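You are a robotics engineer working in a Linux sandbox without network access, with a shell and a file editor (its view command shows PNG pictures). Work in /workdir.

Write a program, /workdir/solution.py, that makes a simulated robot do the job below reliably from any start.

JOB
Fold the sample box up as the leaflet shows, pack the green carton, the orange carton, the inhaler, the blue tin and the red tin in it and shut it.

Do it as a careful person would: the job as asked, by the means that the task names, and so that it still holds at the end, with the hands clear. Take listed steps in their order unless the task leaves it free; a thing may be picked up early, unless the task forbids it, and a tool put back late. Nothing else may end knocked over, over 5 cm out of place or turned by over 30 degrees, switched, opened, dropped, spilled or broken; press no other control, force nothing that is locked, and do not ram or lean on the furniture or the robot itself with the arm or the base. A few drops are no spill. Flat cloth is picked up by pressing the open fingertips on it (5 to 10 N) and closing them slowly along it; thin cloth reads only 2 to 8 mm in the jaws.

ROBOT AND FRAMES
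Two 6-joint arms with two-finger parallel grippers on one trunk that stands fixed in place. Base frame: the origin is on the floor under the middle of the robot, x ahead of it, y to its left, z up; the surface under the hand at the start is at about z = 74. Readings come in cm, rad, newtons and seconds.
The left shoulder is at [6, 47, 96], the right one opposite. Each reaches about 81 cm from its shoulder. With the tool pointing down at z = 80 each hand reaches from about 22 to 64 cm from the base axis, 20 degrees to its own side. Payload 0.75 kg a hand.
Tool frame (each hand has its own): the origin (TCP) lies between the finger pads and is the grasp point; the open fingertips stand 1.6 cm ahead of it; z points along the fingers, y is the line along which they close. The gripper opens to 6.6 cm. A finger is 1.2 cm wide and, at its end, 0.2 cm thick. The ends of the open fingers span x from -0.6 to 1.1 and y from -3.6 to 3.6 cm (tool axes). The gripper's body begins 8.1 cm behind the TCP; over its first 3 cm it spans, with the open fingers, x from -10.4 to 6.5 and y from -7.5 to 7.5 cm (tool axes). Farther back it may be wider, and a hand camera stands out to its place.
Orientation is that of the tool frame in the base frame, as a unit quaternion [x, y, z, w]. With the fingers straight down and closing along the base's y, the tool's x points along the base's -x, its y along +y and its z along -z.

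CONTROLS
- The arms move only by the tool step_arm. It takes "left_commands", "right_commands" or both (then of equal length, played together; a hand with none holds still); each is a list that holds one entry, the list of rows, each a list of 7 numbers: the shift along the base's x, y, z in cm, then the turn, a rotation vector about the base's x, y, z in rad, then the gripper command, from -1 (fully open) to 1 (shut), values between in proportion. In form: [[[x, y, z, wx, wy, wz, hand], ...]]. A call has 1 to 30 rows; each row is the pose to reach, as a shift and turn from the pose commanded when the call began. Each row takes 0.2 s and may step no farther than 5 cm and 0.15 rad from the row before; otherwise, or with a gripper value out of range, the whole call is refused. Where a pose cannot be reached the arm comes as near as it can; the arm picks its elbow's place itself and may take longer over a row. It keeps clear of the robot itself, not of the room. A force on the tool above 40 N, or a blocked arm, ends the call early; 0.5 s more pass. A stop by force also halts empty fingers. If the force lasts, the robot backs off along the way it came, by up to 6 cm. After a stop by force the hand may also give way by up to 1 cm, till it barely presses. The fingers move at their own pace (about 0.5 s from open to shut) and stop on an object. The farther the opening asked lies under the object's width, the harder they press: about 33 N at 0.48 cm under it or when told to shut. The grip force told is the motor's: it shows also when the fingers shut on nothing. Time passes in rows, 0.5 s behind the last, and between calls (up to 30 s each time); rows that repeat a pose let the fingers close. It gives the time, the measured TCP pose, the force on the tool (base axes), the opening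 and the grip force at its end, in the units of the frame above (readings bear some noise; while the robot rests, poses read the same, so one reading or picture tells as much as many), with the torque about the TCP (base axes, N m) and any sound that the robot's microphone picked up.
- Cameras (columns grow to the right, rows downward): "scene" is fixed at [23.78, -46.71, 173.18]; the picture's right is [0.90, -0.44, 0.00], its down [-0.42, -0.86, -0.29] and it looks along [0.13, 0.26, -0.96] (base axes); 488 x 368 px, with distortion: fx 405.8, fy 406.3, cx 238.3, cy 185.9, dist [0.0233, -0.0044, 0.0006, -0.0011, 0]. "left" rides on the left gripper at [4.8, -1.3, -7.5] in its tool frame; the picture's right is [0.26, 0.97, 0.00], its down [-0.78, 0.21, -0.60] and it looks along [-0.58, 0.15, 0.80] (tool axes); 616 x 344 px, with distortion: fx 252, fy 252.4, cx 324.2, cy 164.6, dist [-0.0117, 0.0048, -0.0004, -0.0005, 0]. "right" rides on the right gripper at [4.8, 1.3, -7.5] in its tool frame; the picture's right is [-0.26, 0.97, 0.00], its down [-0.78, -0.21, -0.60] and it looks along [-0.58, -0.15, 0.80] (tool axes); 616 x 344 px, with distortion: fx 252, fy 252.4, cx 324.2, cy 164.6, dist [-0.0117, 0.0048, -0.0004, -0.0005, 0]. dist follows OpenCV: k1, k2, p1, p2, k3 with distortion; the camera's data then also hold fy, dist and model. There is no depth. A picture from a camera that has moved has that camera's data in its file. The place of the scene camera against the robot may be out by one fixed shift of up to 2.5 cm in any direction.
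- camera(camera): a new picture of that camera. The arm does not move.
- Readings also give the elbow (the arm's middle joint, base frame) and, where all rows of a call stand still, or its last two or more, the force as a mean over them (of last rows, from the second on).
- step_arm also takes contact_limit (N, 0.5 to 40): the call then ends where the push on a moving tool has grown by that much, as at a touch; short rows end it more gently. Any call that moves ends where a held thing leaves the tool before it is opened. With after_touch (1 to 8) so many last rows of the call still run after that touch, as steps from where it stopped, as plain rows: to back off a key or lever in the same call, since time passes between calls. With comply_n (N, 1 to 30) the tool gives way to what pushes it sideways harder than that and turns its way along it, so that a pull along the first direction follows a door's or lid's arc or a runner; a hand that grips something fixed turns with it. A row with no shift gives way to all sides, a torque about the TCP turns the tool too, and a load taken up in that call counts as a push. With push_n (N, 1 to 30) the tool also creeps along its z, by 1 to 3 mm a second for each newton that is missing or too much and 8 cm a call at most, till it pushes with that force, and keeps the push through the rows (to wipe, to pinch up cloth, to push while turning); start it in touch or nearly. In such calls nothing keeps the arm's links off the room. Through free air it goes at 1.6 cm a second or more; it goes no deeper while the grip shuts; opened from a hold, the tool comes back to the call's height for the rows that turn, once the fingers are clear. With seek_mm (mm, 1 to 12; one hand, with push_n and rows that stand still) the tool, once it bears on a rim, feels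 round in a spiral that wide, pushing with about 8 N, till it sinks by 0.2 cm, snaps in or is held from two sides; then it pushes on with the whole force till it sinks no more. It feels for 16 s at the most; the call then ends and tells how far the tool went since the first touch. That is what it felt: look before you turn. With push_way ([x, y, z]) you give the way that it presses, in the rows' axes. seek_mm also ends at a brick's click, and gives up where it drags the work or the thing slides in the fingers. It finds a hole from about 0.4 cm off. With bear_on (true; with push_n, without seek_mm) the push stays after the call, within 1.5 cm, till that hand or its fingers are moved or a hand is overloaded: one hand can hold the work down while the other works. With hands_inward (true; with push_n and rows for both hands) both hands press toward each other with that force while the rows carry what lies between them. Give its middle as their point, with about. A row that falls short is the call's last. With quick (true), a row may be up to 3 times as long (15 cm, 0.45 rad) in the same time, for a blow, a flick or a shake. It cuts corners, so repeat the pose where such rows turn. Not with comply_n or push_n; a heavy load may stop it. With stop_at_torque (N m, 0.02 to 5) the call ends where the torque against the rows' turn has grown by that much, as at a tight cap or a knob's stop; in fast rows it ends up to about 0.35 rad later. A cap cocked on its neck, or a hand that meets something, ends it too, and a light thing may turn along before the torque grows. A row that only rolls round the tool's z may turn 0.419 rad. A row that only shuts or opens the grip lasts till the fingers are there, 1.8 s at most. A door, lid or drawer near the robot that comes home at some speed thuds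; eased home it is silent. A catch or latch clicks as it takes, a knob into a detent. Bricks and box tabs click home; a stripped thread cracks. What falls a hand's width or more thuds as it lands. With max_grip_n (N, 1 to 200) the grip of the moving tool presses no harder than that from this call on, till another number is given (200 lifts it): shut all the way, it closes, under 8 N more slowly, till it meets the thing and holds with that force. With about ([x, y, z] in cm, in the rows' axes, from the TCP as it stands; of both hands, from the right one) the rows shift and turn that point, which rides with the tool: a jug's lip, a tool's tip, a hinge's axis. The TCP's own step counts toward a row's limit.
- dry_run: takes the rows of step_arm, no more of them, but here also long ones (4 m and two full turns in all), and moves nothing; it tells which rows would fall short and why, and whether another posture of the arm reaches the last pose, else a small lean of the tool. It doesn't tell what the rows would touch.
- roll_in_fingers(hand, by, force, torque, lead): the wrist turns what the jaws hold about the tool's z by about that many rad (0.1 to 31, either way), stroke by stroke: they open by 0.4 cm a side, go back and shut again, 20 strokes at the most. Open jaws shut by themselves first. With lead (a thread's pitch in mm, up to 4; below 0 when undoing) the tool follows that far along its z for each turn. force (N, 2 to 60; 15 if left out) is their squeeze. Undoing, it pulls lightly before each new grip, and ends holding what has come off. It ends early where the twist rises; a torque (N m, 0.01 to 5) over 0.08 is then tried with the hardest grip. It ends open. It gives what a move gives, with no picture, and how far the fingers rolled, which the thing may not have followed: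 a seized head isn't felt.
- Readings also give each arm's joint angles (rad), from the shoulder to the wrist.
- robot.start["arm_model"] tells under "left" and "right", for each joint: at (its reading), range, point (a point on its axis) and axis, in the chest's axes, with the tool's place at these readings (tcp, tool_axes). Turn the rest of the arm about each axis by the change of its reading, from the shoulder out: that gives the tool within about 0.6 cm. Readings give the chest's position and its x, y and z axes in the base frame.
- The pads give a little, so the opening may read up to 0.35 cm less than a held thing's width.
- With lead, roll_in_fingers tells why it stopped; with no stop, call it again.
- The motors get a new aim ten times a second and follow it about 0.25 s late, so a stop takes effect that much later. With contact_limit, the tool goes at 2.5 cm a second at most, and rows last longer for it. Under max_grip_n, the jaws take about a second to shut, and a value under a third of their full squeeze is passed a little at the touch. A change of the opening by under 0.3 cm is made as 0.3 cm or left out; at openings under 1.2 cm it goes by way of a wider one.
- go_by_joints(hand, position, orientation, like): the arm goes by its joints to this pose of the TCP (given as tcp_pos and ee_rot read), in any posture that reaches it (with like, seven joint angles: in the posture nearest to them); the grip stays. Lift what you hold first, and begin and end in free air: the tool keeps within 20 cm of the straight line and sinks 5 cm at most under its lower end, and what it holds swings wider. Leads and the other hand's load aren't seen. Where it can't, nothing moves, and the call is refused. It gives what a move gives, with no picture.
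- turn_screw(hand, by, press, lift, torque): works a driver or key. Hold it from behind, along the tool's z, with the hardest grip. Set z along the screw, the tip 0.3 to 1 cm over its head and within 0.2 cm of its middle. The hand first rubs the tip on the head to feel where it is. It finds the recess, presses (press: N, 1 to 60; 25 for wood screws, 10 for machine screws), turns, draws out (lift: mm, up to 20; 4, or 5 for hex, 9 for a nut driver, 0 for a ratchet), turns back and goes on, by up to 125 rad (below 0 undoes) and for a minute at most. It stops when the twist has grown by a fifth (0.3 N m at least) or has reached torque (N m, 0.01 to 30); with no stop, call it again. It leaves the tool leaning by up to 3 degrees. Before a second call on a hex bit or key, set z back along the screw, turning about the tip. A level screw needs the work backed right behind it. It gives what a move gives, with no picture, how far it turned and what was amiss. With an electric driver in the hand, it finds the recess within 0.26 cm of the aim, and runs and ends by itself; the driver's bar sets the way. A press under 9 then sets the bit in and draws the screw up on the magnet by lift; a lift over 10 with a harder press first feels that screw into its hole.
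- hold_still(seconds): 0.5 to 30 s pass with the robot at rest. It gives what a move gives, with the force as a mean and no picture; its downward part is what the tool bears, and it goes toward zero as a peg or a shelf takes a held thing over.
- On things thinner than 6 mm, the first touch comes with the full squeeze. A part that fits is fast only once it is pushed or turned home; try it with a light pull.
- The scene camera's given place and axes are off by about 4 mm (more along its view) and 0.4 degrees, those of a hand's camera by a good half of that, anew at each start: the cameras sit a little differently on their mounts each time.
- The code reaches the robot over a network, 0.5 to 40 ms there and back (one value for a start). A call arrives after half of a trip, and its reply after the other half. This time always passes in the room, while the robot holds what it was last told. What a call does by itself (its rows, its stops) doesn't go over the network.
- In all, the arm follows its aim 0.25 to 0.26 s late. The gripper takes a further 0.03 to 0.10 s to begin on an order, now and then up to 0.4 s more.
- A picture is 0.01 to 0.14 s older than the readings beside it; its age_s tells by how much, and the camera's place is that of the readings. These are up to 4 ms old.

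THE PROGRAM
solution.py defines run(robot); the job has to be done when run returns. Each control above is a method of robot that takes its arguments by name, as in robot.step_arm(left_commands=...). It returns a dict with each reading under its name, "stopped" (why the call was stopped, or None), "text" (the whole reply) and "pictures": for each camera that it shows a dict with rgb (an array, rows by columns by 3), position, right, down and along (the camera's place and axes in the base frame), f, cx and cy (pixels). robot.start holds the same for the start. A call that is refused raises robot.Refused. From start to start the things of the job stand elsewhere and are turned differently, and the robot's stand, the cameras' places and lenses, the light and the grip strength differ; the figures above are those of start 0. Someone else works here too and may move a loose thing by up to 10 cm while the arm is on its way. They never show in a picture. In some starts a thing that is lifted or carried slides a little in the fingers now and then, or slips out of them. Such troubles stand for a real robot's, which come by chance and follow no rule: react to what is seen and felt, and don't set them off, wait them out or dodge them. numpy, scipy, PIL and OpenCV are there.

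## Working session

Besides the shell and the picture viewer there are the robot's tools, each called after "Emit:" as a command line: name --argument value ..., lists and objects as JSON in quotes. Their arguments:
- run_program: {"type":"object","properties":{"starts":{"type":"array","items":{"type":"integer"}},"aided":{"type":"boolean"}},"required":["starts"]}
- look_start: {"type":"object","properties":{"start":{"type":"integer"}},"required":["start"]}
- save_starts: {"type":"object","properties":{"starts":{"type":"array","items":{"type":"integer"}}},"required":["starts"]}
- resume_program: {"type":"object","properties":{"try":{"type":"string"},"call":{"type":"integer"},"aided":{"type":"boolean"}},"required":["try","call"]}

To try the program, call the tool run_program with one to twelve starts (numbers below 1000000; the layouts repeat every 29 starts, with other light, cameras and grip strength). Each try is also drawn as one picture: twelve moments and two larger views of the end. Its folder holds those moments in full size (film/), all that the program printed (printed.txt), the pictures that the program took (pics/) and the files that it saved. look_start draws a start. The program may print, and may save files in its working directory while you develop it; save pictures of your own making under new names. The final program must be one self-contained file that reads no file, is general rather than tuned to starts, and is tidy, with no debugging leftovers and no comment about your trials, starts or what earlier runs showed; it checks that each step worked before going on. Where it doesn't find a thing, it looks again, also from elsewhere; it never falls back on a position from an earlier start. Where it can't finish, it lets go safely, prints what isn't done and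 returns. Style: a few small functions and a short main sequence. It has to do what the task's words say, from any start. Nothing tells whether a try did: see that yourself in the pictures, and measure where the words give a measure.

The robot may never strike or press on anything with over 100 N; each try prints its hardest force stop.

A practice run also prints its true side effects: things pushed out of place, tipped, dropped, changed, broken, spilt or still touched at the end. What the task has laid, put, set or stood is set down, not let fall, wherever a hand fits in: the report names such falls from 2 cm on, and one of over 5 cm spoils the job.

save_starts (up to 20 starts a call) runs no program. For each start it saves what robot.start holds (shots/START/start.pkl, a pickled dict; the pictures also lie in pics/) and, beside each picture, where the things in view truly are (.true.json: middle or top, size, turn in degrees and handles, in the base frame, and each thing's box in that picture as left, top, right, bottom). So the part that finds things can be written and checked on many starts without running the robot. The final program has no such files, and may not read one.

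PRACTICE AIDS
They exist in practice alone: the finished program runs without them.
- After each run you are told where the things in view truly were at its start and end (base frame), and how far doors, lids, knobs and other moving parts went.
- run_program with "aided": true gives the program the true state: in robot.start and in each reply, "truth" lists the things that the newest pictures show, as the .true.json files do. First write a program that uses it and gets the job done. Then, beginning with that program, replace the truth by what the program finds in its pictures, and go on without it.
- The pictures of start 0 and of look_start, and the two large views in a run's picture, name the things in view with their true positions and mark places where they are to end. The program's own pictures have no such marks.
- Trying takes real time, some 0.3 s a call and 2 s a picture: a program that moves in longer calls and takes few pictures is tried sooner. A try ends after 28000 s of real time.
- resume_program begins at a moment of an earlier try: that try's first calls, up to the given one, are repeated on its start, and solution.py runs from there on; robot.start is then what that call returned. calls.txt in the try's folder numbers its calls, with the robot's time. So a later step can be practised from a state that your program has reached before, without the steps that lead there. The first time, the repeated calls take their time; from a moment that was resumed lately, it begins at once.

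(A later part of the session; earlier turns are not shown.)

```bash
cd /workdir; ls dev; wc -l dev/*.py; cat solution.py; cat dev/fold.py
```

```text
D.pkl
D2.pkl
__pycache__
arm0.py
core.py
devkit.py
fold.py
kin.py
lay.py
mock.py
rect.py
t1.py
t10.py
t11.py
t12.py
t13.py
t14.py
t2.py
t3.py
t4.py
t5.py
t6.py
t7.py
t8.py
t9.py
top.py
track.py
   34 dev/arm0.py
  447 dev/core.py
  135 dev/devkit.py
  186 dev/fold.py
   43 dev/kin.py
   26 dev/lay.py
   33 dev/mock.py
   20 dev/rect.py
   15 dev/t1.py
    5 dev/t10.py
   25 dev/t11.py
    9 dev/t12.py
   12 dev/t13.py
   23 dev/t14.py
   32 dev/t2.py
    8 dev/t3.py
   29 dev/t4.py
   22 dev/t5.py
   12 dev/t6.py
   19 dev/t7.py
   11 dev/t8.py
   39 dev/t9.py
   17 dev/top.py
  139 dev/track.py
 1341 total
import sys; sys.path.insert(0,'/workdir/dev')
from fold import *
def run(robot):
    k=W(robot,'049_start5')
    try:
        k.pic()
        k.R.move(shift(0,0,9)@k.R.goal)
        roll(k,[(9.8,10,30,6.6),(9.2,7.9,30,6.6),(7.4,7.3,30,6.6),(5.4,6.6,20,6.6),(4.4,5.5,10,6.6),(4.2,5.2,10,6.6),(4.2,5.2,10,6.6),(7.4,7.5,10,6.6),(8,10,0,6.6)])
        tuck(k)
        k.pic('right'); k.pic()
    except Stop: print('STOP')
    finally: k.d.end()
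from devkit import *
import sys
def crease(name, along):
    """Frame on the table at a flat panel's crease: x outward, y along the crease."""
    _, point, axis, _ = PANELS[name]
    out=np.cross(axis,Z)*-1
    return pose(np.array([out,np.cross(Z,out),Z]).T, np.array([*point,0.])+np.abs(axis)*along)
class W:
    def __init__(s,robot,ck):
        sys.stdout=open('log.txt','w',buffering=1)
        s.d=d=Dev(robot,ck); s.R,s.L=d.R,d.L; s.tr=Track(d); s.tr(); s.robot=d.robot; s.old={}
    def st(s,a,label,C=np.eye(4)):
        s.tr(); Bi=inv(s.d.b.box()@C); T=Bi@a.pose(); w=a.opening()/2
        f=lambda p:'(%.1f %.1f %.1f)'%tuple(p)
        t=truth(s.robot); head,_,tail=t.partition('|'); new=dict(x.split('=') for x in tail.split())
        ch=' '.join('%s=%.0f'%(k,float(v)) for k,v in new.items() if abs(float(v)-float(s.old.get(k,0)))>0.9); s.old.update({k:v for k,v in new.items() if abs(float(v)-float(s.old.get(k,0)))>0.9})
        print(s.robot.n,'t%.0f'%s.robot.last.get('t',0),label,f(at(T,TIP-Y*w)),f(at(T,TIP+Y*w)),'w%.2f g%.0f'%(a.opening(),a.reading[a.side+'_grip_force']),'F(%.0f %.0f %.0f)'%tuple(Bi[:3,:3]@a.reading[a.side+'_wrist_force']),head.replace('box ','').replace(' tilt 0',''),ch)
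    def ang(s,n):
        if os.getcwd()=='/tmp/mock': s.old[n,]=s.old.get((n,),-18)+18*(1+(n not in('top','inner'))*(s.old.get((n,),-1)>=0)); return s.old[n,]
        for cam in ('right','scene','left',None):
            try: return tang(s.robot,n)
            except IndexError:
                if cam: s.pic(cam)
        print('unseen',n); return float(s.old.get(SHORT[n],0))
    def pic(s,cam='left',label=''): s.d.look(cam,label,fit=False)
def S(C,side,phi,w,u,z=0.3):
    y=np.array([np.cos(phi*DEG),0,np.sin(phi*DEG)])
    return C@tool((y[2],0,-y[0]),-y*side,(u,0,z),side*w/2)
def pick_side(R,f):
    def cost(side):
        q=np.array([ik(R.sign,T) for T in f(side)])
        return 10*(np.abs(q[:,5]).max()>2.85 or np.ptp(q[:,5])>3.5)+0.5*np.abs(q[:,5]).max()+0.3*abs(q[0,5]-R.joints()[5])
    return min((1,-1),key=cost)
def travel(R,T,w,z=83):
    """Up, over and down to a place above T, rolling the way the wrist can."""
    A=R.goal; up=lambda T:pose(T[:3,:3],(*T[:2,3],max(T[2,3],z+1.6)))
    qa,qb=ik(R.sign,up(A)),ik(R.sign,up(T))
    way=[pose(fk(R.sign,qa+(qb-qa)*f)[:3,:3],between(up(A),up(T),f)[:3,3]) for f in (1/3,2/3,1)]
    need(R.move(up(A),*[(P,w) for P in way],(T,w),free=True,speed=20))
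class Stop(Exception): pass
def need(ok):
    if not ok: raise Stop()
def stroke(k,C0,L,th,side,first=True,zt=81,tilt=47,N=15):
    R=k.R; C=k.tr()@C0; edge=L*np.cos(th*DEG)+0.15*np.sin(th*DEG)
    def low(p,w,u,dz=0): return S(C,side,p,w,u,max(0.3,-w*np.sin(p*DEG))+dz),w
    def pivot(): return at(inv(C)@R.pose(),TIP+Y*side*R.opening()/2)[0]
    u=edge+0.5-6.6
    if first: travel(R,low(-4.5,6.6,u,2)[0],6.6,zt)
    need(R.move(low(-4.5,6.6,u,0.8),free=True))
    need(R.press(*[low(-4.5,6.6,u)]*3,low(-4.5,6.6,u-0.7),low(-4.5,6.6,u-1.4),force=4,speed=4)); k.st(R,'edge',C0)
    u=pivot()
    need(R.press(low(-4.5,6.6,u),*[low(p,6.6-0.8*f,u+0.2*f) for p,f in zip(np.linspace(-4,-0.5,6),fractions(6))],force=N,speed=5,max_grip_n=11)); k.st(R,'caught',C0)
    w=R.opening(); u=pivot(); R.width=0
    ok=R.press((S(C,side,tilt,w-0.8,u),0),force=N,speed=7,finger=side*w/2,rest=8,holding=True); k.st(R,'stroke',C0)
    w=R.width=R.opening(); u=pivot()
    if ok and w>2: need(R.move((S(C,side,tilt-3,w+0.4,u),w+0.4),(S(C,side,5,6.6,u),6.6),push=-8*Z,finger=side*3,max_grip_n=200))
    else: need(R.move(shift(0,0,1.5)@R.pose()))
    need(R.move((S(C,side,0,6.6,u,1.8),6.6),max_grip_n=200,free=True)); k.st(R,'open',C0)
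def fork(k,C0,L,th,side,first=False,zt=81,tilt=50):
    R=k.R; C=k.tr()@C0; edge=L*np.cos(th*DEG)+0.15*np.sin(th*DEG); a=min(2.5,5.9-edge)
    if first: travel(R,S(C,side,-2,6.6,-a,2),6.6,zt)
    need(R.move((S(C,side,-2,6.6,-a,0.6),6.6),free=True))
    need(R.move((S(C,side,-7,3.5,-0.5,0.7),3.5),(S(C,side,0,0.3,-0.15,0.7),0.3),0,speed=6,max_grip_n=200)); k.st(R,'forked',C0)
    def bent(p): return S(C,side,p,0.3,-0.15-0.6*np.sin(p*DEG),0.7)
    need(R.move(bent(tilt),rest=12,speed=8)); k.st(R,'bent',C0)
    need(R.move(bent(0),(S(C,side,-5,3,-1.0,1.2),3),speed=10)); k.st(R,'open',C0)
def fourbar(k,C0,L,th,side,end=150,first=False,zt=81,N=13,r=2.8,amax=4.6):
    R=k.R; C=k.tr()@C0; edge=L*np.cos(th*DEG)+0.15*np.sin(th*DEG); a=min(amax,5.9-edge)
    def on(t):
        v=np.array([r*np.cos(t*DEG)+0.15*np.sin(t*DEG)+a,r*np.sin(t*DEG)-0.15*np.cos(t*DEG)-0.15]); w=norm(v)
        return S(C,side,np.arctan2(v[1],v[0])/DEG,w,-a),w
    way=[on(t) for t in np.linspace(85,end,6)]
    if first: travel(R,S(C,side,0,6.6,-a,7),6.6,zt)
    need(R.move((S(C,side,2,6.6,-a,1.2),6.6),free=True)); need(R.move(S(C,side,2,6.6,-a),speed=5))
    need(R.press(S(C,side,2,6.6,-a),(S(C,side,5,a+1.2,-a),a+1.2),*way,force=N,speed=7,finger=side*1.5,rest=12)); k.st(R,'fourbar',C0)
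    need(R.move(way[2],way[0],(S(C,side,10,6.6,-a),6.6),push=-10*Z,finger=side*2))
    need(R.move(S(C,side,0,6.6,-a,1.5))); k.st(R,'open',C0)
def lift(k,name,along,L,goal=70,angle=None,zt=81,**kw):
    R=k.R; C0=crease(name,along); angle=angle or (lambda:k.ang(name))
    side=pick_side(R,lambda s:[S(k.tr()@C0,s,p,6.6,0) for p in (0,45)])
    for n in range(6):
        th=angle()
        if th>goal: return
        if th<26: stroke(k,C0,L,th,side,n==0,zt)
        elif th<65: fork(k,C0,L,th,side,n==0,zt)
        else: fourbar(k,C0,L,th,side,first=n==0,zt=zt,**kw)
    raise Stop()
def ear(k,name,end=142,r=3.5,N=15):
    R=k.R; su=1 if 'far' in name else -1; sv=1 if 'front' in name else -1
    def polar(th,r): return np.array([su*(9.15-r*np.sin(th*DEG)),sv*(6.83+r*np.cos(th*DEG)),0])
    out=4.68*np.cos(max(65,k.ang(name.split()[0]+' side'))*DEG)+1.3
    Pv=polar(end+4,r); B=k.tr(); du=abs(Pv[0]-su*(9.15+out)); dv=np.sqrt(6.6**2-du**2)-(6.83-abs(Pv[1]))
    th0,r0=-np.arctan2(out,dv)/DEG,np.hypot(out,dv)
    def T(side,f,z=0.3):
        v=polar(th0+(end-4-th0)*f,r0+(r-r0)*min(1,2*f)**2)-Pv; w=min(6.6,norm(v))
        return S(B@pose(rot(Z*np.arctan2(v[1],v[0])),Pv),side,4-8*max(0,f-0.8)*5,w,0,z),w
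    side=pick_side(R,lambda s:[T(s,t)[0] for t in (0,1)])
    travel(R,T(side,0,6.5)[0],6.6,82.5); R.settle(0.2)
    need(R.move(T(side,0,1.2),free=True)); need(R.move(T(side,0),speed=5)); k.st(R,'touch')
    way=[T(side,t) for t in np.linspace(0,1,12)]
    need(R.press(*way,force=N,finger=side*1.5,rest=12,speed=9)); k.st(R,'swept')
    need(R.move(*way[-2:-8:-1],push=-8*Z,finger=side*1.5)); k.st(R,'back')
    need(R.move(shift(0,0,7)@R.goal)); k.st(R,'up')
def drag(k,dx,dy=0):
    B=k.tr(); side=pick_side(k.R,lambda s:[S(B,s,0,6.6,0)]); T=S(B,side,0,6.6,-3.3)
    travel(k.R,shift(0,0,1)@T,6.6,81); need(k.R.move(T,speed=5))
    need(k.R.press(T,shift(dx,dy,0)@T,force=6,speed=8)); need(k.R.move(shift(0,0,2)@k.R.goal)); k.st(k.R,'dragged')

def carry(k,goal,name='far side',along=0):
    R=k.R; C0=crease(name,along); th=k.ang(name); B=k.tr()
    def T(B,side,w): return S(B@C0,side,0,w,2.6*np.cos(th*DEG)-w/2,2.6)
    side=pick_side(R,lambda s:[T(B,s,3),T(goal,s,3)])
    if norm((R.goal-T(B,side,3))[:3])>3: travel(R,shift(0,0,3)@T(B,side,3),3,79)
    need(R.move((T(B,side,3),3),0)); need(R.move(T(goal,side,0.3),speed=8)); need(R.move(3,shift(0,0,3.5)@T(goal,side,3))); k.st(R,'carried')
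def scan(k):
    R=k.R; rb=k.robot._r
    for side in (1,-1):
        out=[]
        for y in (-5,-15,-25,-35,-45,-55):
            C=pose(rot(Z*np.pi),(0,y,74)); lo,hi=18,32
            for it in range(5):
                x=(lo+hi)/2; T=S(shift(x,0,0)@C,side,-4.5,6.6,-1.4,0.52); up=shift(3,0,12)@T; A=R.aim
                qa,qb=ik(1,shift(0,0,12)@A),ik(1,up)
                rows=[[*(P[:3,3]-A[:3,3]),*rotvec(P[:3,:3]@A[:3,:3].T),-1] for P in [fk(1,qa+(qb-qa)*f) for f in (0,.33,.67,1)]+[T]]
                t=rb.dry_run(right_commands=[rows])['text']
                if 'body' in t or 'short by' in t: lo=x
                else: hi=x
            out.append(round(hi,1))
        print('crease min x',side,out,t[:200])

def firm(k,name,L=4.87):
    R=k.R; C0=crease(name,0); th=k.ang(name); C=k.tr()@C0
    if th>69: return
    side=pick_side(R,lambda s:[S(C,s,0,3,0)])
    travel(R,S(C,side,0,5,L*np.cos(th*DEG)-3,5.5),5,82.5)
    need(R.move((S(C,side,0,5,-1.2,1),5),(S(C,side,0,0.3,-0.15,1),0.3),0,S(C,side,8,0.3,-0.3,1),rest=6)); k.st(R,'firm',C0)
    need(R.move((S(C,side,0,4,-1.5,1.5),4),shift(0,0,5)@S(C,side,0,4,-1.5,1.5))); k.st(R,'open',C0)
def vfold(k):
    R=k.R; C0=shift(0,0.34,0)@crease('top',0); ang=lambda:k.ang('top')+k.ang('inner')
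    side=pick_side(R,lambda s:[S(k.tr()@C0,s,p,6.6,0) for p in (0,45)])
    for n in range(6):
        th=ang()
        if th>80: return
        if th<30: stroke(k,C0,5.03,th,side,n==0,82.5)
        elif th<62: fork(k,C0,5.03,th,side,n==0,82.5,tilt=47)
        else: fourbar(k,C0,5.03,th,side,first=n==0,zt=82.5,end=152)
    raise Stop()
def fwall(k):
    R=k.R; C0=crease('front',0)
    side=pick_side(R,lambda s:[S(k.tr()@C0,s,p,6.6,0) for p in (0,45)])
    for n in range(4):
        th=k.ang('front')
        if th>40: return
        stroke(k,C0,5.55-0.55*min(1,th/30),th,side,n==0,82.5)
    raise Stop()

def roll(k,path,first=True):
    R=k.R; C0=shift(0,-7.16,0)@crease('front',0); C=k.tr()@C0
    side=pick_side(R,lambda s:[S(C,s,p,6.6,0) for p in (0,30)])
    for n,(v,z,p,w) in enumerate(path):
        T=S(C,side,p,w,v,z)
        if n==0 and first: travel(R,T,w,85)
        else: need(R.move((T,w),speed=5))
        k.st(R,'roll',C0)
def e2(a): return np.array([np.cos(a*DEG),np.sin(a*DEG)])
def tuck(k,p0=-44,bite=1.1,T1=214,first=True,split=True):
    R=k.R; C0=shift(0,-7.16,0)@crease('front',0); C=k.tr()@C0
    F0=k.ang('front'); top=k.ang('top'); T0=F0+top+k.ang('inner')
    side=pick_side(R,lambda s:[S(C,s,p,6.6,0) for p in (-45,0,45)])
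    def edge(F,T): return np.array([7.16,0.15])+4.9*e2(F)+0.68*e2(min(T-4,F+100))+4.69*e2(T)
    def hand(E,p,w,bite,gap=0):
        tip=E+bite*e2(p-90)-gap*e2(p); return S(C,side,p,w,*tip)
    E0=edge(F0,T0)
    travel(R,hand(E0,p0,6.6,-1.5,0.55),6.6,85); R.settle(0.15)
    need(R.move(hand(E0,p0,6.6,bite,0.55),speed=5)); k.st(R,'round',C0)
    need(R.move(0,max_grip_n=200)); k.st(R,'gripped',C0); w=R.opening()
    if not 4.6<w<5.9 and os.getcwd()!='/tmp/mock': raise Stop()
    def go(way,label):
        need(R.move(*way,speed=6)); k.st(R,label,C0)
    way=[hand(edge(F0+(84-F0)*f,T0+(T1-T0)*f)+(0,0.2),p0+(T1-T0)*f,w,bite) for f in fractions(8)]
    go(way[:4],'half'); go(way[4:],'turned')
    E=edge(84,T1); go([hand(E,p,4.9,bite) for p in (25,10,0)],'upright')
    go([hand(edge(88,232),-5,3.8,bite-0.1)],'down')
    go([S(C,side,-8,2.4,4.9,0.8),S(C,side,0,0.9,6.3,0.9)],'shut')
    R.move(R.goal,rest=5); k.st(R,'held',C0)
    R.width=R.opening(); need(R.move(3,shift(0,0,6)@R.goal)); k.st(R,'open',C0)
```

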